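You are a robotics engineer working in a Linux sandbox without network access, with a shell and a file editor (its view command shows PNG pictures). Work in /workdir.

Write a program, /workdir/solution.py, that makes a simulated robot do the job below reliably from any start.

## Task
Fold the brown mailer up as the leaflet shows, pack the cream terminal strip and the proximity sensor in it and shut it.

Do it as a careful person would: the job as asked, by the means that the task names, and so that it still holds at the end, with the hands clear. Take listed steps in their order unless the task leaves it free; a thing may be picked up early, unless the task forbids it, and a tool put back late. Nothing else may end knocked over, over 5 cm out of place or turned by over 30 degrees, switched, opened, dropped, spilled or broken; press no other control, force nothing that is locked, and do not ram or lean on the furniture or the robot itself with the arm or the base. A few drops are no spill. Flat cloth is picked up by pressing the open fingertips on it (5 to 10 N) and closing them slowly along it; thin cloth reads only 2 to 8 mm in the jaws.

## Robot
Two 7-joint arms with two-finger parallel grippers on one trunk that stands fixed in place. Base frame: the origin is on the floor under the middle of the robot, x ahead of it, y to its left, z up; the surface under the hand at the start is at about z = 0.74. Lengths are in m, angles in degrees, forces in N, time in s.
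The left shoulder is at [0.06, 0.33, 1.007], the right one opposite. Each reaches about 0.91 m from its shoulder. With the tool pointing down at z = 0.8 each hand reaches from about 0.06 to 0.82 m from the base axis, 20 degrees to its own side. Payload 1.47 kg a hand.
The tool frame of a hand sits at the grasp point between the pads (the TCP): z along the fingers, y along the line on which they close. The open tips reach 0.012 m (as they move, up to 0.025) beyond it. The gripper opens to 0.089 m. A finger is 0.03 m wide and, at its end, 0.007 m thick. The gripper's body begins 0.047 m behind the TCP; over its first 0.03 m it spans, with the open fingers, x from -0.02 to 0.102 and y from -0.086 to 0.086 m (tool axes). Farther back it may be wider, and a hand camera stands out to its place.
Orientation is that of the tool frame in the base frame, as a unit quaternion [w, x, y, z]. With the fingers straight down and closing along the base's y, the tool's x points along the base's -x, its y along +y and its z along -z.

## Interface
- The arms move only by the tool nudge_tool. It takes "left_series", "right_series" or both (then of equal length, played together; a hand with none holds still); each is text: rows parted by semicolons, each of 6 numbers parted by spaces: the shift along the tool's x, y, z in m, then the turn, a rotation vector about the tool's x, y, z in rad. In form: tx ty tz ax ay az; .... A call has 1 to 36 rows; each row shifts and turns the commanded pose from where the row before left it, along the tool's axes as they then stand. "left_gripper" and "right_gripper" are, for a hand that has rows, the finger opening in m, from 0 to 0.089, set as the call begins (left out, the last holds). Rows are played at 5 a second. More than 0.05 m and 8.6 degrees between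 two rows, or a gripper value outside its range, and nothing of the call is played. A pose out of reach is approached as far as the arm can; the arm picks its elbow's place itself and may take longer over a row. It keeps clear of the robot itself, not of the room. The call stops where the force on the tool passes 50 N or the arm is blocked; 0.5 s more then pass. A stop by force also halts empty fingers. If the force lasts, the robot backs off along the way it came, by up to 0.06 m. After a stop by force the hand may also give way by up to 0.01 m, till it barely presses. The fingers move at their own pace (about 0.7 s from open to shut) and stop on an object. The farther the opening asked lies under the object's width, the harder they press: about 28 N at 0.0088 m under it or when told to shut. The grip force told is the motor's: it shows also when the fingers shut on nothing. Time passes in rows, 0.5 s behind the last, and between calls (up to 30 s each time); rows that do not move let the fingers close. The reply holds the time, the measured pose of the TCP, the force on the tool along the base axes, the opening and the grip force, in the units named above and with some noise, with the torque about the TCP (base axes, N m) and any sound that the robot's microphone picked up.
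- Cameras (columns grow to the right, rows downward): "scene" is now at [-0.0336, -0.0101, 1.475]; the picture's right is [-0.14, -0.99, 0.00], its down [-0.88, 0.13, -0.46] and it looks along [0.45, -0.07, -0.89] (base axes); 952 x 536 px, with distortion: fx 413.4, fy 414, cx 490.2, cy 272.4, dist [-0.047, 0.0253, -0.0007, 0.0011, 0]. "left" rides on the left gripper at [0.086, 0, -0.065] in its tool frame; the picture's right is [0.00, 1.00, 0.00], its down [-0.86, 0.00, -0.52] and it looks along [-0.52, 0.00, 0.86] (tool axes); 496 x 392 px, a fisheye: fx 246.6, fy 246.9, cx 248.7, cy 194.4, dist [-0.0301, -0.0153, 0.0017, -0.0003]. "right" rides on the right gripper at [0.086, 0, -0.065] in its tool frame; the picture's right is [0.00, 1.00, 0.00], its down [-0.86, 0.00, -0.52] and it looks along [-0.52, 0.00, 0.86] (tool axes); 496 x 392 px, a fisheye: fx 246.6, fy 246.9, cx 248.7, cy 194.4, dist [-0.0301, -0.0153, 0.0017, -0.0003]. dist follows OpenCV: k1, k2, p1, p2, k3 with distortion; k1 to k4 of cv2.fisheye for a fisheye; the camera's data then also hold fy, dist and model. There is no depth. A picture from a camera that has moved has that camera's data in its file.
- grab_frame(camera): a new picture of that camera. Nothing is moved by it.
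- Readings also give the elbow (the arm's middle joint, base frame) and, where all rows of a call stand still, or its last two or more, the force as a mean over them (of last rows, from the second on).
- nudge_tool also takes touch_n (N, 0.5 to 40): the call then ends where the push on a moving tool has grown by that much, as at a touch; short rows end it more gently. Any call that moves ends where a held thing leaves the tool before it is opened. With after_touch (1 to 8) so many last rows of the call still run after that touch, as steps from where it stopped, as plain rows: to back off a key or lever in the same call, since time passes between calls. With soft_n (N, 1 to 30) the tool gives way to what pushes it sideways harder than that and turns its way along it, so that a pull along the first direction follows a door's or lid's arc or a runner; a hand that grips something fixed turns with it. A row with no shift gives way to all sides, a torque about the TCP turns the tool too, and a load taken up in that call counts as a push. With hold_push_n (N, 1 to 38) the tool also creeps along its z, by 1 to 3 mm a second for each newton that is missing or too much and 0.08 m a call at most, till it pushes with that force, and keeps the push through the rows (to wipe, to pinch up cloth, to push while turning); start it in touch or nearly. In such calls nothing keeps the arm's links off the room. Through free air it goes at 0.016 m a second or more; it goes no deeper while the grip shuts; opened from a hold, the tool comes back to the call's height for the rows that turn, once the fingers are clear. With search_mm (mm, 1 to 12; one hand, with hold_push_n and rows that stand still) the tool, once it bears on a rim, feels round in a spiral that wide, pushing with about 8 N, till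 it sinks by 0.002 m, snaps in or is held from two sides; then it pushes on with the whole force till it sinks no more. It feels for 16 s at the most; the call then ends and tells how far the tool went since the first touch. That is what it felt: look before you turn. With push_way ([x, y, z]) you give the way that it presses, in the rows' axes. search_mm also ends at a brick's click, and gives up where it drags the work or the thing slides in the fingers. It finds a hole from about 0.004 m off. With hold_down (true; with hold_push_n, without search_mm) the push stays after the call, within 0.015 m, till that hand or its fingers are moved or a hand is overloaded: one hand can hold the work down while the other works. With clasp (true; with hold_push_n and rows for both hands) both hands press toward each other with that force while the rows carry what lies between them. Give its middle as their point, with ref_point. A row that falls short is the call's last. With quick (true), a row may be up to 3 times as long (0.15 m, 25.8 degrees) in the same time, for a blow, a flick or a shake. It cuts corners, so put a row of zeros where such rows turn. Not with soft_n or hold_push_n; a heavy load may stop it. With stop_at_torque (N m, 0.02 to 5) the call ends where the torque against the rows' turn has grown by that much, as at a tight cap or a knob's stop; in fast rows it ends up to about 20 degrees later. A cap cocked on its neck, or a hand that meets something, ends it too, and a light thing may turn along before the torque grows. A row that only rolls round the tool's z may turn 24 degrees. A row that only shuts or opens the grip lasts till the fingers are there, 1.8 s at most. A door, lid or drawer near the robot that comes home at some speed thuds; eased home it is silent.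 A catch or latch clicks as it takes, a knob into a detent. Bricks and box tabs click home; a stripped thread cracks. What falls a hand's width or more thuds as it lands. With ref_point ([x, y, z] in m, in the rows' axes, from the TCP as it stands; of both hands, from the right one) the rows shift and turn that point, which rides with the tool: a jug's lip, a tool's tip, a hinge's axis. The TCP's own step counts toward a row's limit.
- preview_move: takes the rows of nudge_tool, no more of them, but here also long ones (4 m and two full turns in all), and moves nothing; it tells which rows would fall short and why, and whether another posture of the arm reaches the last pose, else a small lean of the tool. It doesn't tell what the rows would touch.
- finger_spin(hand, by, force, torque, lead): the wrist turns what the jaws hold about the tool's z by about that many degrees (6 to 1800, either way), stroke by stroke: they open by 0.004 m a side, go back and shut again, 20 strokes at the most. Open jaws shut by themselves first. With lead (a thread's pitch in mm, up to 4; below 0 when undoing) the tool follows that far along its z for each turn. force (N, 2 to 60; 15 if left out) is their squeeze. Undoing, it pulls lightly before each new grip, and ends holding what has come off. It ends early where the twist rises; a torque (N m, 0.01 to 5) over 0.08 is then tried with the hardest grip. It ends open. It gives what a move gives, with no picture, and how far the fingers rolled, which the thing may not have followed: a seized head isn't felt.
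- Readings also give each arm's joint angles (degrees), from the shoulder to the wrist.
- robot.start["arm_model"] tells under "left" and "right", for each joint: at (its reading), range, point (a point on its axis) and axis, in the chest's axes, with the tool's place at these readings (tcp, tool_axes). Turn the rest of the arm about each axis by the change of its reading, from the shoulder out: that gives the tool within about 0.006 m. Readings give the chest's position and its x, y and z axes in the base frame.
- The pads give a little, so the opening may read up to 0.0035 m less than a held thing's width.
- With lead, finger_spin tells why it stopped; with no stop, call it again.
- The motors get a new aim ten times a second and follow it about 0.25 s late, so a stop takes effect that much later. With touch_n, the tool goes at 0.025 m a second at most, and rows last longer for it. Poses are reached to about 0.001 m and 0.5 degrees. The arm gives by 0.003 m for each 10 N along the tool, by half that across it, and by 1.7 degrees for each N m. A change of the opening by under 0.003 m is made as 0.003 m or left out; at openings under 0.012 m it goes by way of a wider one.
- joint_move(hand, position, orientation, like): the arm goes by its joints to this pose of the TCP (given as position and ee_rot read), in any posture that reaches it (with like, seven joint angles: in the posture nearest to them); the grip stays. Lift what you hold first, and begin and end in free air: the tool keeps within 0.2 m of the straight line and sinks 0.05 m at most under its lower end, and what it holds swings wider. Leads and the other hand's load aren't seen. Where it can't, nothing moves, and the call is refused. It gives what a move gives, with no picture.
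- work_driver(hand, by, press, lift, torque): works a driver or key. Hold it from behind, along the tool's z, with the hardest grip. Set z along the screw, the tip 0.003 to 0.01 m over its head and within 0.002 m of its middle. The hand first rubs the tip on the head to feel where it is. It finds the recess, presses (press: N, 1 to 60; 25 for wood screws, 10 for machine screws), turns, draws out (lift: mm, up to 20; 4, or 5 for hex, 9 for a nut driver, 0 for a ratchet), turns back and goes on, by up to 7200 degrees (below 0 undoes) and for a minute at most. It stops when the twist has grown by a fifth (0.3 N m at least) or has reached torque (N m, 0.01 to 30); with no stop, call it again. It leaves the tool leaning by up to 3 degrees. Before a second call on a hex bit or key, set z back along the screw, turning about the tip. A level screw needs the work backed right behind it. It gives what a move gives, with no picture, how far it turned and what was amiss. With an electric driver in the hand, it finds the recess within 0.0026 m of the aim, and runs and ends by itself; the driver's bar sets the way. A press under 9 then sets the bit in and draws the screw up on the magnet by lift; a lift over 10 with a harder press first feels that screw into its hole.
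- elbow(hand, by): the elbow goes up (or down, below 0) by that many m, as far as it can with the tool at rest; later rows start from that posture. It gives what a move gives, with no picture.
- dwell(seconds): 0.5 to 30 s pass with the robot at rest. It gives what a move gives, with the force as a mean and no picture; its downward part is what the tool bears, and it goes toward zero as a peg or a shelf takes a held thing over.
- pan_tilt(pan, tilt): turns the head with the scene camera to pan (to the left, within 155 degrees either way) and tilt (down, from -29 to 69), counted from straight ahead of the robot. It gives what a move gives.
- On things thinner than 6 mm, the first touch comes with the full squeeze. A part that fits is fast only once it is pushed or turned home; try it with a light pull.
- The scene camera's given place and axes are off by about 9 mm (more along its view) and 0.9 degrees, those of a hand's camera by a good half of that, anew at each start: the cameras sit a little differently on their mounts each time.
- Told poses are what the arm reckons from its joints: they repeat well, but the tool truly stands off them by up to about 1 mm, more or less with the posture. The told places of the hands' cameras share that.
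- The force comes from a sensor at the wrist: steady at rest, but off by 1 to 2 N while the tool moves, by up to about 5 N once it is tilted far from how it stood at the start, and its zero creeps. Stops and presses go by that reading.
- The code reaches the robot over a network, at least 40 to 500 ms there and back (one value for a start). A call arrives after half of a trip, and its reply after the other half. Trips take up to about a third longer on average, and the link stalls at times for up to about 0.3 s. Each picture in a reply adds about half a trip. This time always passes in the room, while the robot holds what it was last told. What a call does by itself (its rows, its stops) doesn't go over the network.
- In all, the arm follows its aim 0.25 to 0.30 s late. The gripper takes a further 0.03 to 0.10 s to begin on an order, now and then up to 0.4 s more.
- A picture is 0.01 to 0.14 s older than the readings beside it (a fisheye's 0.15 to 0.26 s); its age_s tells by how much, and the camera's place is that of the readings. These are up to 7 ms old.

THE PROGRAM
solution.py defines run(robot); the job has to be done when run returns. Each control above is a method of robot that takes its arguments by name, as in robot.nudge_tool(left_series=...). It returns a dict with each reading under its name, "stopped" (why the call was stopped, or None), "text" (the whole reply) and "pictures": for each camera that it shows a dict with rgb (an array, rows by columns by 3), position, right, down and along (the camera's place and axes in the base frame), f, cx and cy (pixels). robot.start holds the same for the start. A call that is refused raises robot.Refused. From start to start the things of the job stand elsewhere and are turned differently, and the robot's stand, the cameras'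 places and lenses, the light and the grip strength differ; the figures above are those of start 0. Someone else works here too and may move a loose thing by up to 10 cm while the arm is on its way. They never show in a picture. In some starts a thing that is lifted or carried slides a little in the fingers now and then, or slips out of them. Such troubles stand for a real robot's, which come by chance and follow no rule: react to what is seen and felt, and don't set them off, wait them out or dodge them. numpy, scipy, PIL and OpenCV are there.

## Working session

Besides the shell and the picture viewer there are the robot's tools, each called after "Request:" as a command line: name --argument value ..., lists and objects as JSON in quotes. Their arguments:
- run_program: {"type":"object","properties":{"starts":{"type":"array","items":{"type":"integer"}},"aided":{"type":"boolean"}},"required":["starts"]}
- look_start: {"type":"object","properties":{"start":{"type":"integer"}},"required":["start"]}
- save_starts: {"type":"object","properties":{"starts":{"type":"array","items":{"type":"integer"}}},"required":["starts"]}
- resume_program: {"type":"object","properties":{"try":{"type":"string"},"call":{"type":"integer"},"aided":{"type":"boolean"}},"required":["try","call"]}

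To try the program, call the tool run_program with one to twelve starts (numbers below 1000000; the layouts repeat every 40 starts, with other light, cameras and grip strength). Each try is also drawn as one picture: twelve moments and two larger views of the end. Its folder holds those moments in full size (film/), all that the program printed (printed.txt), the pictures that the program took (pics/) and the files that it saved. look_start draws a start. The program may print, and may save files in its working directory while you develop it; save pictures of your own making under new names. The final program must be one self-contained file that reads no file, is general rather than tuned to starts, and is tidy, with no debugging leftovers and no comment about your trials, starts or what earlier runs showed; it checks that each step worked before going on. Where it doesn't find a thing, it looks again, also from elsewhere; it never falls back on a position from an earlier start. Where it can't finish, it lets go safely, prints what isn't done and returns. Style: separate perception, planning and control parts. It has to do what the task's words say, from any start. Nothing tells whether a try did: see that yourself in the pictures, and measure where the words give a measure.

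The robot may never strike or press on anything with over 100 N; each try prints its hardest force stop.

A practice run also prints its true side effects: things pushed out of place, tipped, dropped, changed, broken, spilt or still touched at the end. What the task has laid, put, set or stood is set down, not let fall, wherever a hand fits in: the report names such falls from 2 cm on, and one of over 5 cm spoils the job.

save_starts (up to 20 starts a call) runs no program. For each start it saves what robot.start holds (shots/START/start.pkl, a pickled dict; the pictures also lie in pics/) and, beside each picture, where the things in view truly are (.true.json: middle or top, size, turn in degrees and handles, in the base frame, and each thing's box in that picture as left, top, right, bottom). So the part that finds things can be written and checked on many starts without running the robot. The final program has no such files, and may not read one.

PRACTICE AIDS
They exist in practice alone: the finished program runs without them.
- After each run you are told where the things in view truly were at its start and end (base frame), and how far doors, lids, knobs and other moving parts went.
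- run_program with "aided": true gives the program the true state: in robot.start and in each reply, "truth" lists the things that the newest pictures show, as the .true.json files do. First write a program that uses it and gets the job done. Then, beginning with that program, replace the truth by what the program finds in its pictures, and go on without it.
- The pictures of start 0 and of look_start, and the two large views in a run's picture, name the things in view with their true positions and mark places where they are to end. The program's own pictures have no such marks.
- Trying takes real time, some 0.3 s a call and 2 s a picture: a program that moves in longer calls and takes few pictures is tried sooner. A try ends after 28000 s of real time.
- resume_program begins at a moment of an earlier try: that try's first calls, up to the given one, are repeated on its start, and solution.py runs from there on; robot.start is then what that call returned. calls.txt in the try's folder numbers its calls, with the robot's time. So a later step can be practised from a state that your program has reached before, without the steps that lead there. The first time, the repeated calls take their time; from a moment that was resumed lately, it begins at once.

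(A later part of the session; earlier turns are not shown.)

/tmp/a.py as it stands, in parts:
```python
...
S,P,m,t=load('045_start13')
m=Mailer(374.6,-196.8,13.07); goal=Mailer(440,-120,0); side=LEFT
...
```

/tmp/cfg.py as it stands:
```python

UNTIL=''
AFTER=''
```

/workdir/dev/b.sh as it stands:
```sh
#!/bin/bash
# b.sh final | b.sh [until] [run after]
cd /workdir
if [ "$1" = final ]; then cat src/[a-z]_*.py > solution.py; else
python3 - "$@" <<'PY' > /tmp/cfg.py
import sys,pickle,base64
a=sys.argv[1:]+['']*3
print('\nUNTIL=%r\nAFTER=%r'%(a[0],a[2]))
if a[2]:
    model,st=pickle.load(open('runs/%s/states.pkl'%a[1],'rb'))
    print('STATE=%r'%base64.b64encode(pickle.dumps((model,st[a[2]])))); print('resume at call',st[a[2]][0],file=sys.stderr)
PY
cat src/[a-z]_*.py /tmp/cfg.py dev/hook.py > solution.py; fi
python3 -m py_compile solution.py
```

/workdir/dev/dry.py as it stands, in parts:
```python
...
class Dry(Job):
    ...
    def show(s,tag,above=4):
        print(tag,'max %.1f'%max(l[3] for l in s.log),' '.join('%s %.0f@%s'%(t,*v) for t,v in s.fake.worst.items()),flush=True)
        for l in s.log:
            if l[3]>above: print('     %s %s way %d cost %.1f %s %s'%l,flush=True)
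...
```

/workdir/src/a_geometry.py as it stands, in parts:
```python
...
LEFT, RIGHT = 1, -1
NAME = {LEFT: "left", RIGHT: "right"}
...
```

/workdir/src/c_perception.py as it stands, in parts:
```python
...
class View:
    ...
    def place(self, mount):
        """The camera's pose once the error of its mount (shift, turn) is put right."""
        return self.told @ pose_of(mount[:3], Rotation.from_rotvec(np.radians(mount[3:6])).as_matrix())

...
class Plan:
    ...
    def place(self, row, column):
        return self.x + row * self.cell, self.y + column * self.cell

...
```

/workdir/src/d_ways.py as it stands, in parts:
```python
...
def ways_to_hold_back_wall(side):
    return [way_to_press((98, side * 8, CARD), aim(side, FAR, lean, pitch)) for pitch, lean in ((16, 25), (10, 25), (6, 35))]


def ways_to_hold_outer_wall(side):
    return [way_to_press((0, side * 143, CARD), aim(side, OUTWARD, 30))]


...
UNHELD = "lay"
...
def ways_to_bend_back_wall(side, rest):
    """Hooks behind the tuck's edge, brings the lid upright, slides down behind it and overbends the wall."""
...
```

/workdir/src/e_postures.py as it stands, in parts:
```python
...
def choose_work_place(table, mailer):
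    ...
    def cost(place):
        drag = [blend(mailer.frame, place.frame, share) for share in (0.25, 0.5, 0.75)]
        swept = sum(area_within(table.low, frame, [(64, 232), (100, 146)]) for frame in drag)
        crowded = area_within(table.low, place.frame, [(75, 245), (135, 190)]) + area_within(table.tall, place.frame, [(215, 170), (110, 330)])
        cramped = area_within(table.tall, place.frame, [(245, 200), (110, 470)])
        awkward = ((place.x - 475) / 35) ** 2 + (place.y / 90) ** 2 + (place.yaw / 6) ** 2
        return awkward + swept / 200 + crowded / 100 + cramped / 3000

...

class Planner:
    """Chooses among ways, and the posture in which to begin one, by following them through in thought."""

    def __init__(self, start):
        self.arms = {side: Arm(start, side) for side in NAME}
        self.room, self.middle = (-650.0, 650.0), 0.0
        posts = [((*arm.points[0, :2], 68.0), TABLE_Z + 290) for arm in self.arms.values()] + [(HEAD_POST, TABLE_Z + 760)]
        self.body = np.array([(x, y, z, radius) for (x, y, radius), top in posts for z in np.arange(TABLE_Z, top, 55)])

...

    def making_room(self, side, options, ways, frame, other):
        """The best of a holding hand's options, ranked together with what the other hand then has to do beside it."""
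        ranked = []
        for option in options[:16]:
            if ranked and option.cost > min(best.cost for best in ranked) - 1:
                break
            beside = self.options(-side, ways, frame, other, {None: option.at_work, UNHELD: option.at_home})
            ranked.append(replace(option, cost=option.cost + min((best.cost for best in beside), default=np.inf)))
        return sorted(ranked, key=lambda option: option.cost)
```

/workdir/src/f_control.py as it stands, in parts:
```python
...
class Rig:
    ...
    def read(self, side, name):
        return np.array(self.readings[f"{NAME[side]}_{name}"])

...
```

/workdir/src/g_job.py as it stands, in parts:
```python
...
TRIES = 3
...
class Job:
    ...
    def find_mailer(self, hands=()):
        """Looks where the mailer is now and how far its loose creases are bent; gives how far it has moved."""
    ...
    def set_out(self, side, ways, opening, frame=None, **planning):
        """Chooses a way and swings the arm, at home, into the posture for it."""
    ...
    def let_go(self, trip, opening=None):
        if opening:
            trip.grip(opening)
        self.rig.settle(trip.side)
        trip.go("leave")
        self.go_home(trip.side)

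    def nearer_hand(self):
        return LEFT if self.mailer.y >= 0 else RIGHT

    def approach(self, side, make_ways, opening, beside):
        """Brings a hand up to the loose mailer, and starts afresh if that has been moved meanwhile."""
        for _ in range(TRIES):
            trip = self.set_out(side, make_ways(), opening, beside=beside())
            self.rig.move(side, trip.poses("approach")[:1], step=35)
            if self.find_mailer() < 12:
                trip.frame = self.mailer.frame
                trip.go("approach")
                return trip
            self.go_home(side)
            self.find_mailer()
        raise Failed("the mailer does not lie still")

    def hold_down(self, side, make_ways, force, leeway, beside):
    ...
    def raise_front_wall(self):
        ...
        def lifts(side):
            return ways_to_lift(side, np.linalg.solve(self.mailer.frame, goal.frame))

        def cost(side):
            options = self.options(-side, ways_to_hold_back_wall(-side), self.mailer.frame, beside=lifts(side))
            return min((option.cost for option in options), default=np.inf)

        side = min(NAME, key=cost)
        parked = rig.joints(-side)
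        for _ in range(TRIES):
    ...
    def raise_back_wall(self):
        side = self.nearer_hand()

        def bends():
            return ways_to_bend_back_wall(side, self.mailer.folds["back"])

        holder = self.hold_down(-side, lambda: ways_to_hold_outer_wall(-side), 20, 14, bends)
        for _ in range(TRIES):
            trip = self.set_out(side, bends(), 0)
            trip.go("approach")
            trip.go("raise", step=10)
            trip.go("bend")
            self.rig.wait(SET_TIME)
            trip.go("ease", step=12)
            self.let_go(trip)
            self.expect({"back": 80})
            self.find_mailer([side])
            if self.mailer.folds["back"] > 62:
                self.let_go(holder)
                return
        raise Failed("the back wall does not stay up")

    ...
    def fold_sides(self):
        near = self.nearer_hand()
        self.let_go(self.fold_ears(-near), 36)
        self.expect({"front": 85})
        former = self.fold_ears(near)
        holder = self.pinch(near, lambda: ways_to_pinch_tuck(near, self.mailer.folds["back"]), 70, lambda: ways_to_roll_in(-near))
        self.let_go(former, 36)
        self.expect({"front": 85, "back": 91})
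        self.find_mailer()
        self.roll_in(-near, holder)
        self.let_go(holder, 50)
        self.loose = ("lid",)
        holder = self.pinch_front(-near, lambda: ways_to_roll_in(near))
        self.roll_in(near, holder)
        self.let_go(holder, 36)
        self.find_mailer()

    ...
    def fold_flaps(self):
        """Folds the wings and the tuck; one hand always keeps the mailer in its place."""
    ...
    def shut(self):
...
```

```bash
cd /workdir; cat > dev/sweep.py <<'E'
exec(open('/workdir/dev/dry.py').read())
def rest(j):
    j.raise_back_wall(); j.fold_sides(); j.fold_flaps(); j.shut()
if sys.argv[1]=='0':
  for x in (410,445,520):
    for y in (0,-90,-170,90):
      for yaw in (-6,6):
        j=Dry(6,(x,y,yaw)); j.rig.opening=lambda side: 7.0
        rest(j); j.show((x,y,yaw),8)
else:
  for n in range(40):
    j=Dry(n); m=j.mailer; j.raise_front_wall(); j.show((n,round(m.x),round(m.y),m.yaw),8)
E
export OMP_NUM_THREADS=1 OPENBLAS_NUM_THREADS=1; time (timeout 560 python3 dev/sweep.py 0 > /tmp/o0 2>&1 & timeout 560 python3 dev/sweep.py 1 > /tmp/o1 2>&1; wait); cat /tmp/o0 /tmp/o1 | sed 's/@raise_front_wall//g; s/miss -0[@a-z_]*//' | cut -c1-170 | head -120
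```

```text
(410, 0, -6) max 4.1 other 30@shut body 14@roll_in limit 9@roll_in 
(410, 0, 6) max 7.4 other 30@shut body -14@shut limit 17@roll_in 
(410, -90, -6) max 3.6 other 30@shut body 29@shut limit 10@roll_in 
(410, -90, 6) max 6.6 other 44@shut body -0@shut limit 4@shut 
(410, -170, -6) max 6.4 other 30@shut body -4@shut limit 4@shut 
(410, -170, 6) max 13.3 other 30@shut body -13@shut limit 0@shut 
     pinch_front l way 0 cost 12.0 [ 62. -43. -46. 130. -13.  73. 121.] 
     roll_in r way 1 cost 11.3 [-34. -17.   2. 133.  55.  88. -43.] room 10@approach wrist 4@roll limit 1@clear
     fold_flaps l way 0 cost 13.3 [ 15. -27. -19. 136.  39.  71. -10.] 
     shut r way 0 cost 12.7 [-91. -41.  54. 117.  25.  96.  39.] body 6@lower limit 6@leave miss 3@leave
(410, 90, -6) max 5.2 other 30@shut body 6@shut limit 6@roll_in 
(410, 90, 6) max 3.7 other 30@shut body 29@roll_in limit 8@shut 
(445, 0, -6) max 4.2 other 30@shut body 35@roll_in limit 16@roll_in 
(445, 0, 6) max 4.9 other 30@shut body -4@shut limit 0@roll_in 
(445, -90, -6) max 4.1 other 30@shut body 45@shut limit 13@shut 
(445, -90, 6) max 4.1 other 44@shut body 10@roll_in limit 10@shut 
(445, -170, -6) max 6.4 other 30@shut body -8@shut limit 8@shut 
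(445, -170, 6) max 12.0 other 30@shut body 20@shut limit 5@shut 
     pinch_front l way 0 cost 12.0 [ 55. -39. -42. 130.  -7.  72. 115.] 
     roll_in r way 1 cost 11.3 [-75. -22.  37. 132.  63.  99. -48.] room 10@approach
(445, 90, -6) max 4.6 other 30@shut body 4@shut limit 12@shut 
(445, 90, 6) max 4.1 other 30@shut body 37@pinch_front limit 12@shut 
(520, 0, -6) max 3.4 other 30@shut body 24@shut limit 20@fold_ears 
(520, 0, 6) max 3.9 other 30@shut body 14@shut limit 14@shut 
(520, -90, -6) max 2.8 other 44@shut body 29@shut limit 13@roll_in 
(520, -90, 6) max 2.6 other 44@shut body 37@roll_in limit 17@roll_in 
(520, -170, -6) max 6.6 other 44@shut body 43@roll_in limit 18@shut 
(0, 330, 32, 13.0) max 2.8 other 57 body 114 limit 23 
(1, 361, -122, -21.0) max 2.2 other 43 body 158 limit 20 
(2, 376, -91, 26.0) max 3.4 other 57 body 56 limit 12 
(3, 388, -78, 11.0) max 3.5 other 57 body 18 limit 17 
(4, 568, -58, 1.0) max 2.1 other 55 body 160 limit 28 
(5, 374, -154, 7.0) max 3.2 other 37 body 38 limit 11 
(6, 385, -51, -3.0) max 2.9 other 57 body 89 limit 20 
(7, 429, -163, -3.0) max 2.0 other 42 body 128 limit 17 
(8, 312, -92, -9.0) max 3.4 other 33 body 134 limit 30 
(9, 347, -180, -16.0) max 2.1 other 44 body 81 limit 24 
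(10, 419, -51, 28.0) max 2.6 other 57 body 27 limit 23 
(11, 305, 19, -5.0) max 2.5 other 53 body 37 limit 18 
(12, 480, -134, -22.0) max 2.0 other 53 body 160 limit 37 
real	9m20.012s
user	18m31.241s
sys	0m0.422s
```

```bash
cd /workdir; python3 - <<'E'
p='/workdir/src/e_postures.py'; s=open(p).read()
i=s.index('    def making_room')
s=s[:i]+'''    def making_room(self, side, options, ways, frame, other):
        """The best of a holding hand's options, ranked together with what the other hand has to do beside it."""
        def cost(holding, parked):
            return least_cost(self.options(-side, ways, frame, other, {None: holding, UNHELD: parked}))

        ranked, unhindered = [], options and cost(options[0].at_home, options[0].at_home)
        for option in options[:10]:
            if option.cost + unhindered + 1.5 < least_cost(ranked):
                ranked.append(replace(option, cost=option.cost + cost(option.at_work, option.at_home)))
        return sorted(ranked, key=lambda option: option.cost)
'''
s=s.replace('''class Planner:''','''def least_cost(options):
    return min((option.cost for option in options), default=np.inf)


class Planner:''')
s=s.replace("+ (place.yaw / 6) ** 2","+ ((place.yaw - place.y / 25) / 5) ** 2")
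open(p,'w').write(s)
p='/workdir/src/g_job.py'; s=open(p).read()
s=s.replace('''        def cost(side):
            options = self.options(-side, ways_to_hold_back_wall(-side), self.mailer.frame, beside=lifts(side))
            return min((option.cost for option in options), default=np.inf)

        side = min(NAME, key=cost)
''','''        side = self.better_hand(lifts, ways_to_hold_back_wall)
''')
s=s.replace('''    def nearer_hand(self):
        return LEFT if self.mailer.y >= 0 else RIGHT
''','''    def better_hand(self, working, holding):
        """The hand that had better work while the other holds; both kinds of ways are made for a given side."""
        return min(NAME, key=lambda side: least_cost(self.options(-side, holding(-side), self.mailer.frame, beside=working(side))))
''')
s=s.replace('''        side = self.nearer_hand()

        def bends():
            return ways_to_bend_back_wall(side, self.mailer.folds["back"])

        holder = self.hold_down(-side, lambda: ways_to_hold_outer_wall(-side), 20, 14, bends)
        for _ in range(TRIES):
            trip = self.set_out(side, bends(), 0)''','''        def bends(side):
            return ways_to_bend_back_wall(side, self.mailer.folds["back"])

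        side = self.better_hand(bends, ways_to_hold_outer_wall)
        holder = self.hold_down(-side, lambda: ways_to_hold_outer_wall(-side), 20, 14, lambda: bends(side))
        for _ in range(TRIES):
            trip = self.set_out(side, bends(side), 0)''')
s=s.replace('''        near = self.nearer_hand()
        self.let_go(self.fold_ears''','''        near = LEFT if self.mailer.y >= 0 else RIGHT
        self.let_go(self.fold_ears''')
s=s.replace('''        near = self.nearer_hand()
        self.find_mailer()
        tuck =''','''        self.find_mailer()
        near = self.better_hand(ways_to_lower_lid, ways_to_hold_wall_top)
        tuck =''')
open(p,'w').write(s)
E
sed -i 's/for y in (0,-90,-170,90):/for y in (0,-90,-170):/; s/for yaw in (-6,6):/for yaw in (-6,0) if y<0 else (6,):/; s/range(40)/range(13,40)/' dev/sweep.py
export OMP_NUM_THREADS=1 OPENBLAS_NUM_THREADS=1; time (timeout 560 python3 dev/sweep.py 0 > /tmp/o0 2>&1 & timeout 560 python3 dev/sweep.py 1 > /tmp/o1 2>&1; wait); cat /tmp/o0 /tmp/o1 | sed 's/@raise_front_wall//g; s/miss -0[@a-z_]*//' | cut -c1-170 | head -120
```

```text
(410, 0, 6) max 4.1 other 30@shut body 25@shut limit 15@shut 
(410, -90, -6) max 3.6 other 30@shut body 29@shut limit 10@roll_in 
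(410, -90, 0) max 4.3 other 30@shut body 45@pinch_front limit 9@shut 
(410, -170, -6) max 6.4 other 30@shut body -4@shut limit 4@shut 
(410, -170, 0) max 9.2 other 30@shut body -20@shut limit 2@shut 
     pinch_front l way 0 cost 9.1 [-42. -31.  31. 127.  35.  86.  70.] 
     roll_in r way 1 cost 8.6 [-57. -21.  22. 135.  63.  89. -43.] room 7@approach wrist 2@roll
     fold_flaps l way 0 cost 9.2 [ 10. -24. -15. 134.  40.  77. -16.] 
     shut r way 0 cost 8.7 [-92. -42.  55. 117.  26.  97.  44.] body 8@lower limit 5@leave
(445, 0, 6) max 4.2 other 30@shut body 35@shut limit 0@roll_in 
(445, -90, -6) max 4.1 other 30@shut body 45@shut limit 13@shut 
(445, -90, 0) max 5.6 other 30@shut body 50@pinch_front limit 9@roll_in 
(445, -170, -6) max 6.4 other 30@shut body -8@shut limit 8@shut 
(445, -170, 0) max 10.1 other 30@shut body 6@shut limit 6@shut 
     pinch_front l way 0 cost 10.1 [ 45. -34. -36. 129.   0.  73. 103.] 
     roll_in r way 1 cost 8.6 [-75. -25.  36. 134.  67.  96. -45.] room 7@approach
(520, 0, 6) max 3.9 other 30@shut body 14@shut limit 14@shut 
(520, -90, -6) max 2.8 other 44@shut body 29@shut limit 13@roll_in 
(520, -90, 0) max 2.9 other 44@shut body 48@roll_in limit 16@roll_in 
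(520, -170, -6) max 6.6 other 44@shut body 43@roll_in limit 18@shut 
(520, -170, 0) max 10.0 other 44@shut body 23@shut limit 18@shut 
     pinch_front l way 0 cost 10.0 [ 50. -36. -39. 129.  -3.  73. 106.] 
     roll_in r way 1 cost 8.7 [-55. -21.  21. 135.  62.  89. -42.] room 7@approach wrist 3@roll
(13, 374, -197, 13.0) max 5.5 other 37 body 26 limit 6 
(14, 487, -87, 11.0) max 2.2 other 57 body 51 limit 30 
(15, 362, 35, 10.0) max 2.9 other 50 body 61 limit 27 
(16, 595, 32, 18.0) max 2.1 other 57 body 48 limit 30 
(17, 355, -159, -19.0) max 2.1 other 41 body 134 limit 20 
(18, 469, -58, 3.0) max 2.1 other 44 body 152 limit 17 
(19, 425, -171, -24.0) max 2.0 other 46 body 160 limit 33 
(20, 375, -201, -36.0) max 2.1 other 46 body 160 limit 37 
(21, 427, -158, -18.0) max 2.0 other 43 body 160 limit 25 
(22, 408, -49, -6.0) max 3.4 other 54 body 143 limit 12 
(23, 381, 3, -3.0) max 4.0 other 52 body 43 limit 27 
(24, 457, -58, -4.0) max 2.1 other 46 body 160 limit 19 
(25, 430, -70, 2.0) max 2.4 other 42 body 89 limit 19 
(26, 374, -82, 24.0) max 3.2 other 57 body 46 limit 13 
(27, 364, -103, 5.0) max 3.8 other 57 body 15 limit 12 
(28, 372, -46, 20.0) max 3.6 other 57 body 18 limit 18 
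(29, 575, -38, -7.0) max 2.1 other 57 body 160 limit 35 
(30, 458, -246, 25.0) max 2.4 other 57 body 59 limit 17 
(31, 552, -3, 6.0) max 2.2 other 57 body 160 limit 28 
(32, 348, -97, 20.0) max 4.6 other 57 body 9 limit 8 
(33, 414, -132, 17.0) max 2.7 other 57 body 36 limit 14 
(34, 356, -31, -17.0) max 2.7 other 52 body 40 limit 27 
(35, 315, -8, -14.0) max 2.6 other 52 body 38 limit 22 
(36, 381, -82, 28.0) max 3.0 other 57 body 61 limit 13 
(37, 429, -71, -4.0) max 2.2 other 44 body 152 limit 16 
(38, 418, -62, 11.0) max 2.5 other 57 body 32 limit 23 
(39, 456, -56, 14.0) max 2.4 other 39 body 61 limit 26 
real	4m22.438s
user	8m29.011s
sys	0m0.938s
```

```bash
cd /workdir; dev/b.sh
```

```text
(no output)
```

Request:
run_program --starts '[6,8,13,16,20,25]' --aided true

```text
start 6: the program ran to its end; ended at 752 s after 314 calls; force stops 0; side effects: none; picture: runs/047_start6/film.png
truly, at the start (base frame, m): brown mailer middle [0.385, -0.051, 0.741], turned -93.0 degrees; cream terminal strip middle [0.385, 0.306, 0.748], turned -76.0 degrees; brown mailer inside top [0.389, -0.051, 0.743], turned -93.0 degrees; proximity sensor middle [0.378, -0.373, 0.752], turned -107.0 degrees; brown mailer left wall top middle [0.392, 0.109, 0.741], turned to 0.0 degrees (shut 90.0, open 0.0); brown mailer left outer wall middle [0.391, 0.074, 0.741], turned to -0.0 degrees (shut 90.0, open 0.0); brown mailer left inner wall middle [0.394, 0.143, 0.741], turned to 0.0 degrees (shut 90.0, open 0.0); brown mailer left front ear middle [0.304, 0.068, 0.741], turned to -0.0 degrees (shut 90.0, open 0.0); brown mailer left back ear middle [0.477, 0.06, 0.741], turned to 0.0 degrees (shut 90.0, open 0.0); brown mailer right inner wall middle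 [0.376, -0.245, 0.741], turned to 0.0 degrees (shut 90.0, open 0.0); brown mailer right wall top middle [0.378, -0.211, 0.741], turned to 0.0 degrees (shut 90.0, open 0.0); brown mailer right outer wall middle [0.379, -0.176, 0.741], turned to -0.0 degrees (shut 90.0, open 0.0); brown mailer right back ear middle [0.466, -0.17, 0.741], turned to 0.0 degrees (shut 90.0, open 0.0); brown mailer right front ear middle [0.293, -0.162, 0.741], turned to -0.0 degrees (shut 90.0, open 0.0); brown mailer front wall middle [0.297, -0.047, 0.741], turned to 0.0 degrees (shut 90.0, open 0.0); brown mailer back wall middle [0.473, -0.055, 0.741], turned to -0.0 degrees (shut 90.0, open 0.0)
truly, at the end (base frame, m): brown mailer middle [0.43, 0.012, 0.741], turned -83.0 degrees; cream terminal strip middle [0.424, 0.035, 0.751], turned -174.0 degrees; brown mailer inside top [0.434, 0.013, 0.743], turned -83.0 degrees; proximity sensor middle [0.423, -0.468, 0.753], turned 129.0 degrees; grey t-shirt middle [0.557, 0.417, 0.784], its own corners (two of the hem, then the upper outer ends) [[0.566, 0.323, 0.744], [0.538, 0.428, 0.742], [0.686, 0.337, 0.752], [0.497, 0.348, 0.741]], the middle of its top edge [0.589, 0.528, 0.744], 12% lying open; brown mailer left lid wing middle [0.474, 0.124, 0.86], turned to 0.2 degrees (shut 90.0, open 0.0); yellow cloth middle [0.515, -0.533, 0.756], its own corners [[0.617, -0.504, 0.748], [0.596, -0.584, 0.741], [0.462, -0.575, 0.741], [0.448, -0.437, 0.741]], 30% lying open; brown mailer right lid wing middle [0.499, -0.085, 0.86], turned to 0.4 degrees (shut 90.0, open 0.0); brown mailer right wall top middle [0.441, -0.077, 0.805], turned to 84.9 degrees (shut 90.0, open 0.0); brown mailer left wall top middle [0.419, 0.102, 0.805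], turned to 85.7 degrees (shut 90.0, open 0.0); folded grey t-shirt middle [0.403, 0.681, 0.769], turned -89.0 degrees; brown mailer tuck flap middle [0.485, 0.019, 0.942], turned to 1.3 degrees (shut 90.0, open 0.0); brown mailer right outer wall middle [0.441, -0.08, 0.773], turned to 89.6 degrees (shut 90.0, open 0.0); brown mailer left outer wall middle [0.419, 0.105, 0.773], turned to 89.6 degrees (shut 90.0, open 0.0); brown mailer right inner wall middle [0.44, -0.073, 0.774], turned to 94.5 degrees (shut 90.0, open 0.0); brown mailer left inner wall middle [0.419, 0.098, 0.774], turned to 93.6 degrees (shut 90.0, open 0.0)
truly, parts that move: brown mailer left wall top turns from 90 (shut) to 0 (open) degrees: 0 at the start, 0 to 99.3 on the way, 85.7 at the end; brown mailer left outer wall turns from 90 (shut) to 0 (open) degrees: -0 at the start, -0 to 90.4 on the way, 89.6 at the end; brown mailer left inner wall turns from 90 (shut) to 0 (open) degrees: 0 at the start, 0 to 109.1 on the way, 93.6 at the end; brown mailer left front ear turns from 90 (shut) to 0 (open) degrees: -0 at the start, -12.6 to 139.4 on the way, 89.5 at the end; brown mailer left back ear turns from 90 (shut) to 0 (open) degrees: 0 at the start, -3.9 to 139.5 on the way, 89.5 at the end; brown mailer right inner wall turns from 90 (shut) to 0 (open) degrees: 0 at the start, 0 to 109.2 on the way, 94.5 at the end; brown mailer right wall top turns from 90 (shut) to 0 (open) degrees: 0 at the start, 0 to 99 on the way, 84.9 at the end; brown mailer right outer wall turns from 90 (shut) to 0 (open) degrees: -0 at the start, -0 to 90.4 on the way, 89.6 at the end
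Stopped: the proximity sensor is not found. Not done: pack the parts; fold the wings and the tuck; shut the lid.

start 8: the program ran to its end; ended at 477 s after 186 calls; force stops 0; side effects: spares box flap is still touched; picture: runs/047_start8/film.png
truly, at the start (base frame, m): brown mailer middle [0.312, -0.092, 0.741], turned -99.0 degrees; cream terminal strip middle [0.382, 0.216, 0.748], turned -102.0 degrees; brown mailer inside top [0.316, -0.093, 0.743], turned -99.0 degrees; proximity sensor middle [0.372, -0.416, 0.752], turned -61.0 degrees; brown mailer left back ear middle [0.415, 0.008, 0.741], turned to 0.0 degrees (shut 90.0, open 0.0); brown mailer left lid wing middle [0.501, -0.015, 0.741], turned to 0.0 degrees (shut 90.0, open 0.0); brown mailer left wall top middle [0.336, 0.066, 0.741], turned to 0.0 degrees (shut 90.0, open 0.0); brown mailer left outer wall middle [0.331, 0.031, 0.741], turned to -0.0 degrees (shut 90.0, open 0.0); brown mailer left inner wall middle [0.341, 0.099, 0.741], turned to 0.0 degrees (shut 90.0, open 0.0); brown mailer back wall middle [0.399, -0.106, 0.741], turned to -0.0 degrees (shut 90.0, open 0.0); brown mailer lid middle [0.485, -0.119, 0.741], turned to -0.0 degrees (shut 90.0, open 0.0); brown mailer tuck flap middle [0.566, -0.131, 0.741], turned to -0.0 degrees (shut 90.0, open 0.0); brown mailer right back ear middle [0.381, -0.219, 0.741], turned to 0.0 degrees (shut 90.0, open 0.0); brown mailer left front ear middle [0.244, 0.034, 0.741], turned to -0.0 degrees (shut 90.0, open 0.0); brown mailer right wall top middle [0.288, -0.251, 0.741], turned to 0.0 degrees (shut 90.0, open 0.0); brown mailer right inner wall middle [0.283, -0.284, 0.741], turned to 0.0 degrees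 (shut 90.0, open 0.0)
truly, at the end (base frame, m): brown mailer middle [0.432, -0.074, 0.742], turned -96.0 degrees; cream terminal strip middle [0.382, 0.216, 0.748], turned -102.0 degrees; brown mailer inside top [0.436, -0.074, 0.743], turned -96.0 degrees; proximity sensor middle [0.372, -0.416, 0.752], turned -61.0 degrees; brown mailer tuck flap middle [0.489, -0.08, 0.942], turned to 1.9 degrees (shut 90.0, open 0.0); brown mailer lid middle [0.49, -0.08, 0.859], turned to 2.0 degrees (shut 90.0, open 0.0); brown mailer right lid wing middle [0.478, -0.185, 0.86], turned to 0.2 degrees (shut 90.0, open 0.0); brown mailer left lid wing middle [0.501, 0.025, 0.86], turned to 0.4 degrees (shut 90.0, open 0.0); brown mailer back wall middle [0.489, -0.08, 0.773], turned to 88.0 degrees (shut 90.0, open 0.0); brown mailer right back ear middle [0.454, -0.17, 0.773], turned to 82.6 degrees (shut 90.0, open 0.0); brown mailer right front ear middle [0.388, -0.162, 0.773], turned to 84.0 degrees (shut 90.0, open 0.0); brown mailer left wall top middle [0.442, 0.016, 0.806], turned to 69.5 degrees (shut 90.0, open 0.0); brown mailer front wall middle [0.373, -0.067, 0.773], turned to 85.9 degrees (shut 90.0, open 0.0); brown mailer left back ear middle [0.474, 0.012, 0.773], turned to 89.5 degrees (shut 90.0, open 0.0); brown mailer left inner wall middle [0.441, 0.012, 0.776], turned to 109.1 degrees (shut 90.0, open 0.0); brown mailer right outer wall middle [0.418, -0.198, 0.742], turned to 0.7 degrees (shut 90.0, open 0.0)
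truly, parts that move: brown mailer left back ear turns from 90 (shut) to 0 (open) degrees: 0 at the start, -3.4 to 131.6 on the way, 89.5 at the end; brown mailer left lid wing turns from 90 (shut) to 0 (open) degrees: 0 at the start, 0 to 0.4 on the way, 0.4 at the end; brown mailer left wall top turns from 90 (shut) to 0 (open) degrees: 0 at the start, 0 to 99 on the way, 69.5 at the end; brown mailer left outer wall turns from 90 (shut) to 0 (open) degrees: -0 at the start, -0 to 90.4 on the way, 89.9 at the end; brown mailer left inner wall turns from 90 (shut) to 0 (open) degrees: 0 at the start, 0 to 109.4 on the way, 109.1 at the end; brown mailer back wall turns from 90 (shut) to 0 (open) degrees: -0 at the start, -0 to 137 on the way, 88 at the end; brown mailer lid turns from 90 (shut) to 0 (open) degrees: -0 at the start, -0 to 5.8 on the way, 2 at the end; brown mailer tuck flap turns from 90 (shut) to 0 (open) degrees: -0 at the start, -0 to 1.9 on the way, 1.9 at the end
Stopped: the left side wall does not click home. Not done: fold the ears and the side walls in; pack the parts; fold the wings and the tuck; shut the lid.

start 13: the program ran to its end; ended at 810 s after 350 calls; force stops 0; side effects: spares box lid is still touched; spares box flap is still touched; spares box left dust is still touched; picture: runs/047_start13/film.png
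truly, at the start (base frame, m): brown mailer middle [0.374, -0.197, 0.741], turned -77.0 degrees; cream terminal strip middle [0.36, 0.171, 0.748], turned -88.0 degrees; brown mailer inside top [0.378, -0.196, 0.743], turned -77.0 degrees; proximity sensor middle [0.36, -0.43, 0.752], turned -90.0 degrees; brown mailer left lid wing middle [0.521, -0.055, 0.741], turned to 0.0 degrees (shut 90.0, open 0.0); brown mailer left back ear middle [0.433, -0.065, 0.741], turned to 0.0 degrees (shut 90.0, open 0.0); brown mailer lid middle [0.544, -0.158, 0.741], turned to -0.0 degrees (shut 90.0, open 0.0); brown mailer back wall middle [0.46, -0.177, 0.741], turned to -0.0 degrees (shut 90.0, open 0.0); brown mailer left outer wall middle [0.346, -0.075, 0.741], turned to -0.0 degrees (shut 90.0, open 0.0); brown mailer tuck flap middle [0.624, -0.139, 0.741], turned to -0.0 degrees (shut 90.0, open 0.0); brown mailer left wall top middle [0.338, -0.041, 0.741], turned to 0.0 degrees (shut 90.0, open 0.0); brown mailer right inner wall middle [0.417, -0.386, 0.741], turned to 0.0 degrees (shut 90.0, open 0.0); brown mailer left inner wall middle [0.33, -0.008, 0.741], turned to 0.0 degrees (shut 90.0, open 0.0); yellow cloth middle [0.516, -0.579, 0.757], its own corners [[0.617, -0.554, 0.748], [0.597, -0.634, 0.741], [0.464, -0.615, 0.741], [0.467, -0.479, 0.741]], 29% lying open; brown mailer right wall top middle [0.41, -0.353, 0.741], turned to 0.0 degrees (shut 90.0, open 0.0); brown mailer right outer wall middle [0.402, -0.319, 0.741], turned to -0.0 degrees (shut 90.0, open 0.0)
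truly, at the end (base frame, m): brown mailer middle [0.202, 0.222, 1.043], turned -104.0 degrees; cream terminal strip middle [0.207, 0.196, 1.007], turned -121.0 degrees; brown mailer inside top [0.205, 0.224, 1.04], turned -104.0 degrees; proximity sensor middle [0.209, 0.179, 0.981], turned 59.0 degrees; brown mailer left lid wing middle [0.341, 0.254, 1.062], turned to 172.0 degrees (shut 90.0, open 0.0); brown mailer tuck flap middle [0.4, 0.179, 1.038], turned to 32.3 degrees (shut 90.0, open 0.0); brown mailer lid middle [0.332, 0.215, 1.019], turned to -3.4 degrees (shut 90.0, open 0.0); brown mailer left wall top middle [0.275, 0.261, 1.116], turned to 86.3 degrees (shut 90.0, open 0.0); brown mailer back wall middle [0.251, 0.245, 1.008], turned to 89.8 degrees (shut 90.0, open 0.0); brown mailer left back ear middle [0.256, 0.293, 1.088], turned to 89.5 degrees (shut 90.0, open 0.0); brown mailer left inner wall middle [0.246, 0.27, 1.108], turned to 93.0 degrees (shut 90.0, open 0.0); brown mailer left outer wall middle [0.247, 0.275, 1.113], turned to 89.6 degrees (shut 90.0, open 0.0); brown mailer right lid wing middle [0.314, 0.141, 0.945], turned to 1.3 degrees (shut 90.0, open 0.0); brown mailer left front ear middle [0.233, 0.254, 1.133], turned to 89.5 degrees (shut 90.0, open 0.0); brown mailer right wall top middle [0.244, 0.136, 0.99], turned to 82.5 degrees (shut 90.0, open 0.0); brown mailer front wall middle [0.209, 0.176, 1.087], turned to 89.6 degrees (shut 90.0, open 0.0)
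truly, parts that move: brown mailer left lid wing turns from 90 (shut) to 0 (open) degrees: 0 at the start, 0 to 172 on the way, 172 at the end; brown mailer left back ear turns from 90 (shut) to 0 (open) degrees: 0 at the start, -5 to 135.3 on the way, 89.5 at the end; brown mailer lid turns from 90 (shut) to 0 (open) degrees: -0 at the start, -4.7 to 6.3 on the way, -3.4 at the end; brown mailer back wall turns from 90 (shut) to 0 (open) degrees: -0 at the start, -0 to 138.1 on the way, 89.8 at the end; brown mailer left outer wall turns from 90 (shut) to 0 (open) degrees: -0 at the start, -0 to 90.4 on the way, 89.6 at the end; brown mailer tuck flap turns from 90 (shut) to 0 (open) degrees: -0 at the start, -0.1 to 118.7 on the way, 32.3 at the end; brown mailer left wall top turns from 90 (shut) to 0 (open) degrees: 0 at the start, 0 to 99.1 on the way, 86.3 at the end; brown mailer right inner wall turns from 90 (shut) to 0 (open) degrees: 0 at the start, 0 to 109.6 on the way, 97.8 at the end
Stopped: the left hand cannot set out: no posture suits its way. Not done: fold the wings and the tuck; shut the lid.

start 16: the program ran to its end; ended at 635 s after 265 calls; force stops 0; side effects: none; picture: runs/047_start16/film.png
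truly, at the start (base frame, m): brown mailer middle [0.595, 0.032, 0.741], turned -72.0 degrees; cream terminal strip middle [0.627, 0.361, 0.748], turned 45.0 degrees; brown mailer inside top [0.599, 0.033, 0.743], turned -72.0 degrees; proximity sensor middle [0.624, -0.271, 0.752], turned -71.0 degrees; brown mailer left inner wall middle [0.534, 0.216, 0.741], turned to 0.0 degrees (shut 90.0, open 0.0); brown mailer left front ear middle [0.477, 0.113, 0.741], turned to -0.0 degrees (shut 90.0, open 0.0); brown mailer left wall top middle [0.544, 0.183, 0.741], turned to 0.0 degrees (shut 90.0, open 0.0); brown mailer left outer wall middle [0.556, 0.15, 0.741], turned to -0.0 degrees (shut 90.0, open 0.0); brown mailer left back ear middle [0.641, 0.168, 0.741], turned to 0.0 degrees (shut 90.0, open 0.0); brown mailer front wall middle [0.512, 0.004, 0.741], turned to 0.0 degrees (shut 90.0, open 0.0)
truly, at the end (base frame, m): brown mailer middle [0.492, -0.001, 0.741], turned -90.0 degrees; cream terminal strip middle [0.491, 0.023, 0.751], turned -1.0 degrees; brown mailer inside top [0.496, -0.001, 0.743], turned -90.0 degrees; proximity sensor middle [0.624, -0.271, 0.752], turned -71.0 degrees; brown mailer right lid wing middle [0.548, -0.107, 0.86], turned to 0.3 degrees (shut 90.0, open 0.0); brown mailer left lid wing middle [0.55, 0.103, 0.86], turned to 0.1 degrees (shut 90.0, open 0.0); brown mailer right wall top middle [0.491, -0.092, 0.805], turned to 86.1 degrees (shut 90.0, open 0.0); brown mailer left wall top middle [0.493, 0.089, 0.805], turned to 84.1 degrees (shut 90.0, open 0.0); brown mailer right outer wall middle [0.491, -0.095, 0.773], turned to 89.6 degrees (shut 90.0, open 0.0); brown mailer right front ear middle [0.459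, -0.091, 0.772], turned to 89.5 degrees (shut 90.0, open 0.0); brown mailer left outer wall middle [0.493, 0.092, 0.773], turned to 89.6 degrees (shut 90.0, open 0.0); brown mailer left front ear middle [0.461, 0.089, 0.772], turned to 89.5 degrees (shut 90.0, open 0.0); brown mailer tuck flap middle [0.548, -0.002, 0.942], turned to 1.4 degrees (shut 90.0, open 0.0); brown mailer right inner wall middle [0.491, -0.088, 0.774], turned to 93.2 degrees (shut 90.0, open 0.0); brown mailer left inner wall middle [0.492, 0.085, 0.774], turned to 95.2 degrees (shut 90.0, open 0.0); brown mailer left back ear middle [0.524, 0.088, 0.772], turned to 89.5 degrees (shut 90.0, open 0.0)
truly, parts that move: brown mailer left inner wall turns from 90 (shut) to 0 (open) degrees: 0 at the start, 0 to 107.1 on the way, 95.2 at the end; brown mailer left front ear turns from 90 (shut) to 0 (open) degrees: -0 at the start, -12.7 to 145.3 on the way, 89.5 at the end; brown mailer left wall top turns from 90 (shut) to 0 (open) degrees: 0 at the start, 0 to 99.1 on the way, 84.1 at the end; brown mailer left outer wall turns from 90 (shut) to 0 (open) degrees: -0 at the start, -0 to 90.4 on the way, 89.6 at the end; brown mailer left back ear turns from 90 (shut) to 0 (open) degrees: 0 at the start, -4 to 133.9 on the way, 89.5 at the end; brown mailer front wall turns from 90 (shut) to 0 (open) degrees: 0 at the start, 0 to 142.5 on the way, 89.6 at the end; brown mailer right front ear turns from 90 (shut) to 0 (open) degrees: -0 at the start, -12.7 to 149.3 on the way, 89.5 at the end; brown mailer back wall turns from 90 (shut) to 0 (open) degrees: -0 at the start, -0 to 137.3 on the way, 89.3 at the end
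Stopped: the right hand cannot set out: no posture suits its way. Not done: pack the parts; fold the wings and the tuck; shut the lid.

start 20: the program ran to its end; ended at 931 s after 358 calls; force stops 0; side effects: none; picture: runs/047_start20/film.png
truly, at the start (base frame, m): brown mailer middle [0.375, -0.201, 0.741], turned -126.0 degrees; cream terminal strip middle [0.363, 0.234, 0.748], turned 133.0 degrees; brown mailer inside top [0.379, -0.203, 0.743], turned -126.0 degrees; proximity sensor middle [0.338, -0.454, 0.752], turned -102.0 degrees; brown mailer left front ear middle [0.372, -0.057, 0.741], turned to -0.0 degrees (shut 90.0, open 0.0); brown mailer left outer wall middle [0.448, -0.099, 0.741], turned to -0.0 degrees (shut 90.0, open 0.0); brown mailer left wall top middle [0.468, -0.071, 0.741], turned to 0.0 degrees (shut 90.0, open 0.0); brown mailer left inner wall middle [0.488, -0.043, 0.741], turned to 0.0 degrees (shut 90.0, open 0.0); brown mailer right lid wing middle [0.456, -0.389, 0.741], turned to 0.0 degrees (shut 90.0, open 0.0); brown mailer front wall middle [0.304, -0.15, 0.741], turned to 0.0 degrees (shut 90.0, open 0.0); brown mailer right back ear middle [0.379, -0.345, 0.741], turned to 0.0 degrees (shut 90.0, open 0.0); brown mailer left back ear middle [0.513, -0.158, 0.741], turned to 0.0 degrees (shut 90.0, open 0.0); brown mailer lid middle [0.517, -0.303, 0.741], turned to -0.0 degrees (shut 90.0, open 0.0); brown mailer back wall middle [0.447, -0.252, 0.741], turned to -0.0 degrees (shut 90.0, open 0.0); brown mailer right outer wall middle [0.303, -0.303, 0.741], turned to -0.0 degrees (shut 90.0, open 0.0); brown mailer tuck flap middle [0.585, -0.351, 0.741], turned to -0.0 degrees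 (shut 90.0, open 0.0)
truly, at the end (base frame, m): brown mailer middle [0.429, 0.154, 0.741], turned -64.0 degrees; cream terminal strip middle [0.42, 0.149, 0.751], turned 28.0 degrees; brown mailer inside top [0.433, 0.156, 0.743], turned -64.0 degrees; proximity sensor middle [0.442, 0.086, 0.755], turned 26.0 degrees; brown mailer tuck flap middle [0.458, 0.168, 0.925], turned to 69.1 degrees (shut 90.0, open 0.0); brown mailer right lid wing middle [0.521, 0.082, 0.86], turned to 13.3 degrees (shut 90.0, open 0.0); brown mailer right wall top middle [0.468, 0.072, 0.805], turned to 88.2 degrees (shut 90.0, open 0.0); brown mailer left lid wing middle [0.427, 0.238, 0.86], turned to 103.1 degrees (shut 90.0, open 0.0); brown mailer right outer wall middle [0.469, 0.069, 0.773], turned to 89.6 degrees (shut 90.0, open 0.0); brown mailer right inner wall middle [0.466, 0.076, 0.774], turned to 91.2 degrees (shut 90.0, open 0.0); brown mailer lid middle [0.481, 0.179, 0.859], turned to -1.4 degrees (shut 90.0, open 0.0); brown mailer left wall top middle [0.39, 0.235, 0.805], turned to 86.7 degrees (shut 90.0, open 0.0); brown mailer left inner wall middle [0.392, 0.232, 0.774], turned to 92.6 degrees (shut 90.0, open 0.0); brown mailer front wall middle [0.378, 0.129, 0.773], turned to 89.5 degrees (shut 90.0, open 0.0); brown mailer left outer wall middle [0.389, 0.238, 0.773], turned to 89.6 degrees (shut 90.0, open 0.0); brown mailer left front ear middle [0.362, 0.221, 0.772], turned to 89.5 degrees (shut 90.0, open 0.0)
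truly, parts that move: brown mailer left front ear turns from 90 (shut) to 0 (open) degrees: -0 at the start, -12 to 143.7 on the way, 89.5 at the end; brown mailer left outer wall turns from 90 (shut) to 0 (open) degrees: -0 at the start, -0 to 90.4 on the way, 89.6 at the end; brown mailer left wall top turns from 90 (shut) to 0 (open) degrees: 0 at the start, 0 to 98.9 on the way, 86.7 at the end; brown mailer left inner wall turns from 90 (shut) to 0 (open) degrees: 0 at the start, 0 to 108.4 on the way, 92.6 at the end; brown mailer right lid wing turns from 90 (shut) to 0 (open) degrees: 0 at the start, -1 to 27.3 on the way, 13.3 at the end; brown mailer front wall turns from 90 (shut) to 0 (open) degrees: 0 at the start, 0 to 142.1 on the way, 89.5 at the end; brown mailer right back ear turns from 90 (shut) to 0 (open) degrees: 0 at the start, -3.1 to 136.2 on the way, 89.5 at the end; brown mailer left back ear turns from 90 (shut) to 0 (open) degrees: 0 at the start, -3.1 to 135.1 on the way, 89.5 at the end
Stopped: the left hand cannot set out: no posture suits its way. Not done: fold the wings and the tuck; shut the lid.

start 25: the program ran to its end; ended at 822 s after 367 calls; force stops 0; side effects: none; picture: runs/047_start25/film.png
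truly, at the start (base frame, m): brown mailer middle [0.43, -0.07, 0.741], turned -88.0 degrees; cream terminal strip middle [0.479, 0.3, 0.748], turned -92.0 degrees; brown mailer inside top [0.434, -0.07, 0.743], turned -88.0 degrees; proximity sensor middle [0.46, -0.33, 0.752], turned -90.0 degrees; brown mailer right inner wall middle [0.437, -0.264, 0.741], turned to 0.0 degrees (shut 90.0, open 0.0); brown mailer right wall top middle [0.436, -0.23, 0.741], turned to 0.0 degrees (shut 90.0, open 0.0); brown mailer right back ear middle [0.521, -0.181, 0.741], turned to 0.0 degrees (shut 90.0, open 0.0); brown mailer right outer wall middle [0.434, -0.195, 0.741], turned to -0.0 degrees (shut 90.0, open 0.0); brown mailer right lid wing middle [0.608, -0.168, 0.741], turned to 0.0 degrees (shut 90.0, open 0.0); brown mailer right front ear middle [0.347, -0.188, 0.741], turned to -0.0 degrees (shut 90.0, open 0.0); yellow cloth middle [0.616, -0.479, 0.757], its own corners [[0.717, -0.454, 0.748], [0.696, -0.534, 0.741], [0.564, -0.515, 0.741], [0.567, -0.379, 0.741]], 29% lying open; brown mailer left wall top middle [0.424, 0.09, 0.741], turned to 0.0 degrees (shut 90.0, open 0.0); brown mailer left inner wall middle [0.422, 0.124, 0.741], turned to 0.0 degrees (shut 90.0, open 0.0); brown mailer left outer wall middle [0.425, 0.055, 0.741], turned to -0.0 degrees (shut 90.0, open 0.0); brown mailer left back ear middle [0.512, 0.048, 0.741], turned to 0.0 degrees (shut 90.0, open 0.0); brown mailer back wall middle [0.518, -0.066, 0.741], turned to -0.0 degrees (shut 90.0, open 0.0)
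truly, at the end (base frame, m): brown mailer middle [0.457, -0.065, 0.742], turned -108.0 degrees; cream terminal strip middle [0.456, -0.038, 0.751], turned -19.0 degrees; brown mailer inside top [0.461, -0.066, 0.743], turned -108.0 degrees; proximity sensor middle [0.436, -0.083, 0.755], turned -39.0 degrees; brown mailer right wall top middle [0.429, -0.15, 0.805], turned to 87.8 degrees (shut 90.0, open 0.0); brown mailer right lid wing middle [0.43, -0.137, 0.792], turned to 103.0 degrees (shut 90.0, open 0.0); brown mailer right outer wall middle [0.428, -0.154, 0.773], turned to 89.6 degrees (shut 90.0, open 0.0); brown mailer right inner wall middle [0.43, -0.147, 0.774], turned to 91.6 degrees (shut 90.0, open 0.0); grey t-shirt middle [0.657, 0.467, 0.784], its own corners (two of the hem, then the upper outer ends) [[0.666, 0.373, 0.744], [0.638, 0.478, 0.742], [0.786, 0.387, 0.752], [0.597, 0.398, 0.741]], the middle of its top edge [0.689, 0.578, 0.744], 12% lying open; brown mailer right front ear middle [0.399, -0.14, 0.772], turned to 89.5 degrees (shut 90.0, open 0.0); brown mailer lid middle [0.458, -0.065, 0.814], turned to 79.3 degrees (shut 90.0, open 0.0); brown mailer tuck flap middle [0.407, -0.048, 0.795], turned to 98.4 degrees (shut 90.0, open 0.0); brown mailer back wall middle [0.51, -0.082, 0.773], turned to 91.0 degrees (shut 90.0, open 0.0); yellow cloth middle [0.616, -0.479, 0.757], its own corners [[0.717, -0.454, 0.748], [0.696, -0.534, 0.741], [0.564, -0.515, 0.741], [0.567, -0.379, 0.741]], 29% lying open; brown mailer front wall middle [0.403, -0.047, 0.773], turned to 89.0 degrees (shut 90.0, open 0.0); brown mailer left lid wing middle [0.492, 0.033, 0.821], turned to -19.1 degrees (shut 90.0, open 0.0)
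truly, parts that move: brown mailer right inner wall turns from 90 (shut) to 0 (open) degrees: 0 at the start, 0 to 108.8 on the way, 91.6 at the end; brown mailer right wall top turns from 90 (shut) to 0 (open) degrees: 0 at the start, 0 to 99.1 on the way, 87.8 at the end; brown mailer right back ear turns from 90 (shut) to 0 (open) degrees: 0 at the start, -5.2 to 135.1 on the way, 89.5 at the end; brown mailer right outer wall turns from 90 (shut) to 0 (open) degrees: -0 at the start, -0 to 90.4 on the way, 89.6 at the end; brown mailer right lid wing turns from 90 (shut) to 0 (open) degrees: 0 at the start, 0 to 172 on the way, 103 at the end; brown mailer right front ear turns from 90 (shut) to 0 (open) degrees: -0 at the start, -14 to 145.6 on the way, 89.5 at the end; brown mailer left wall top turns from 90 (shut) to 0 (open) degrees: 0 at the start, 0 to 99.2 on the way, 94.8 at the end; brown mailer left inner wall turns from 90 (shut) to 0 (open) degrees: 0 at the start, 0 to 109.4 on the way, 84.5 at the end
The mailer is folded, packed and shut.
```

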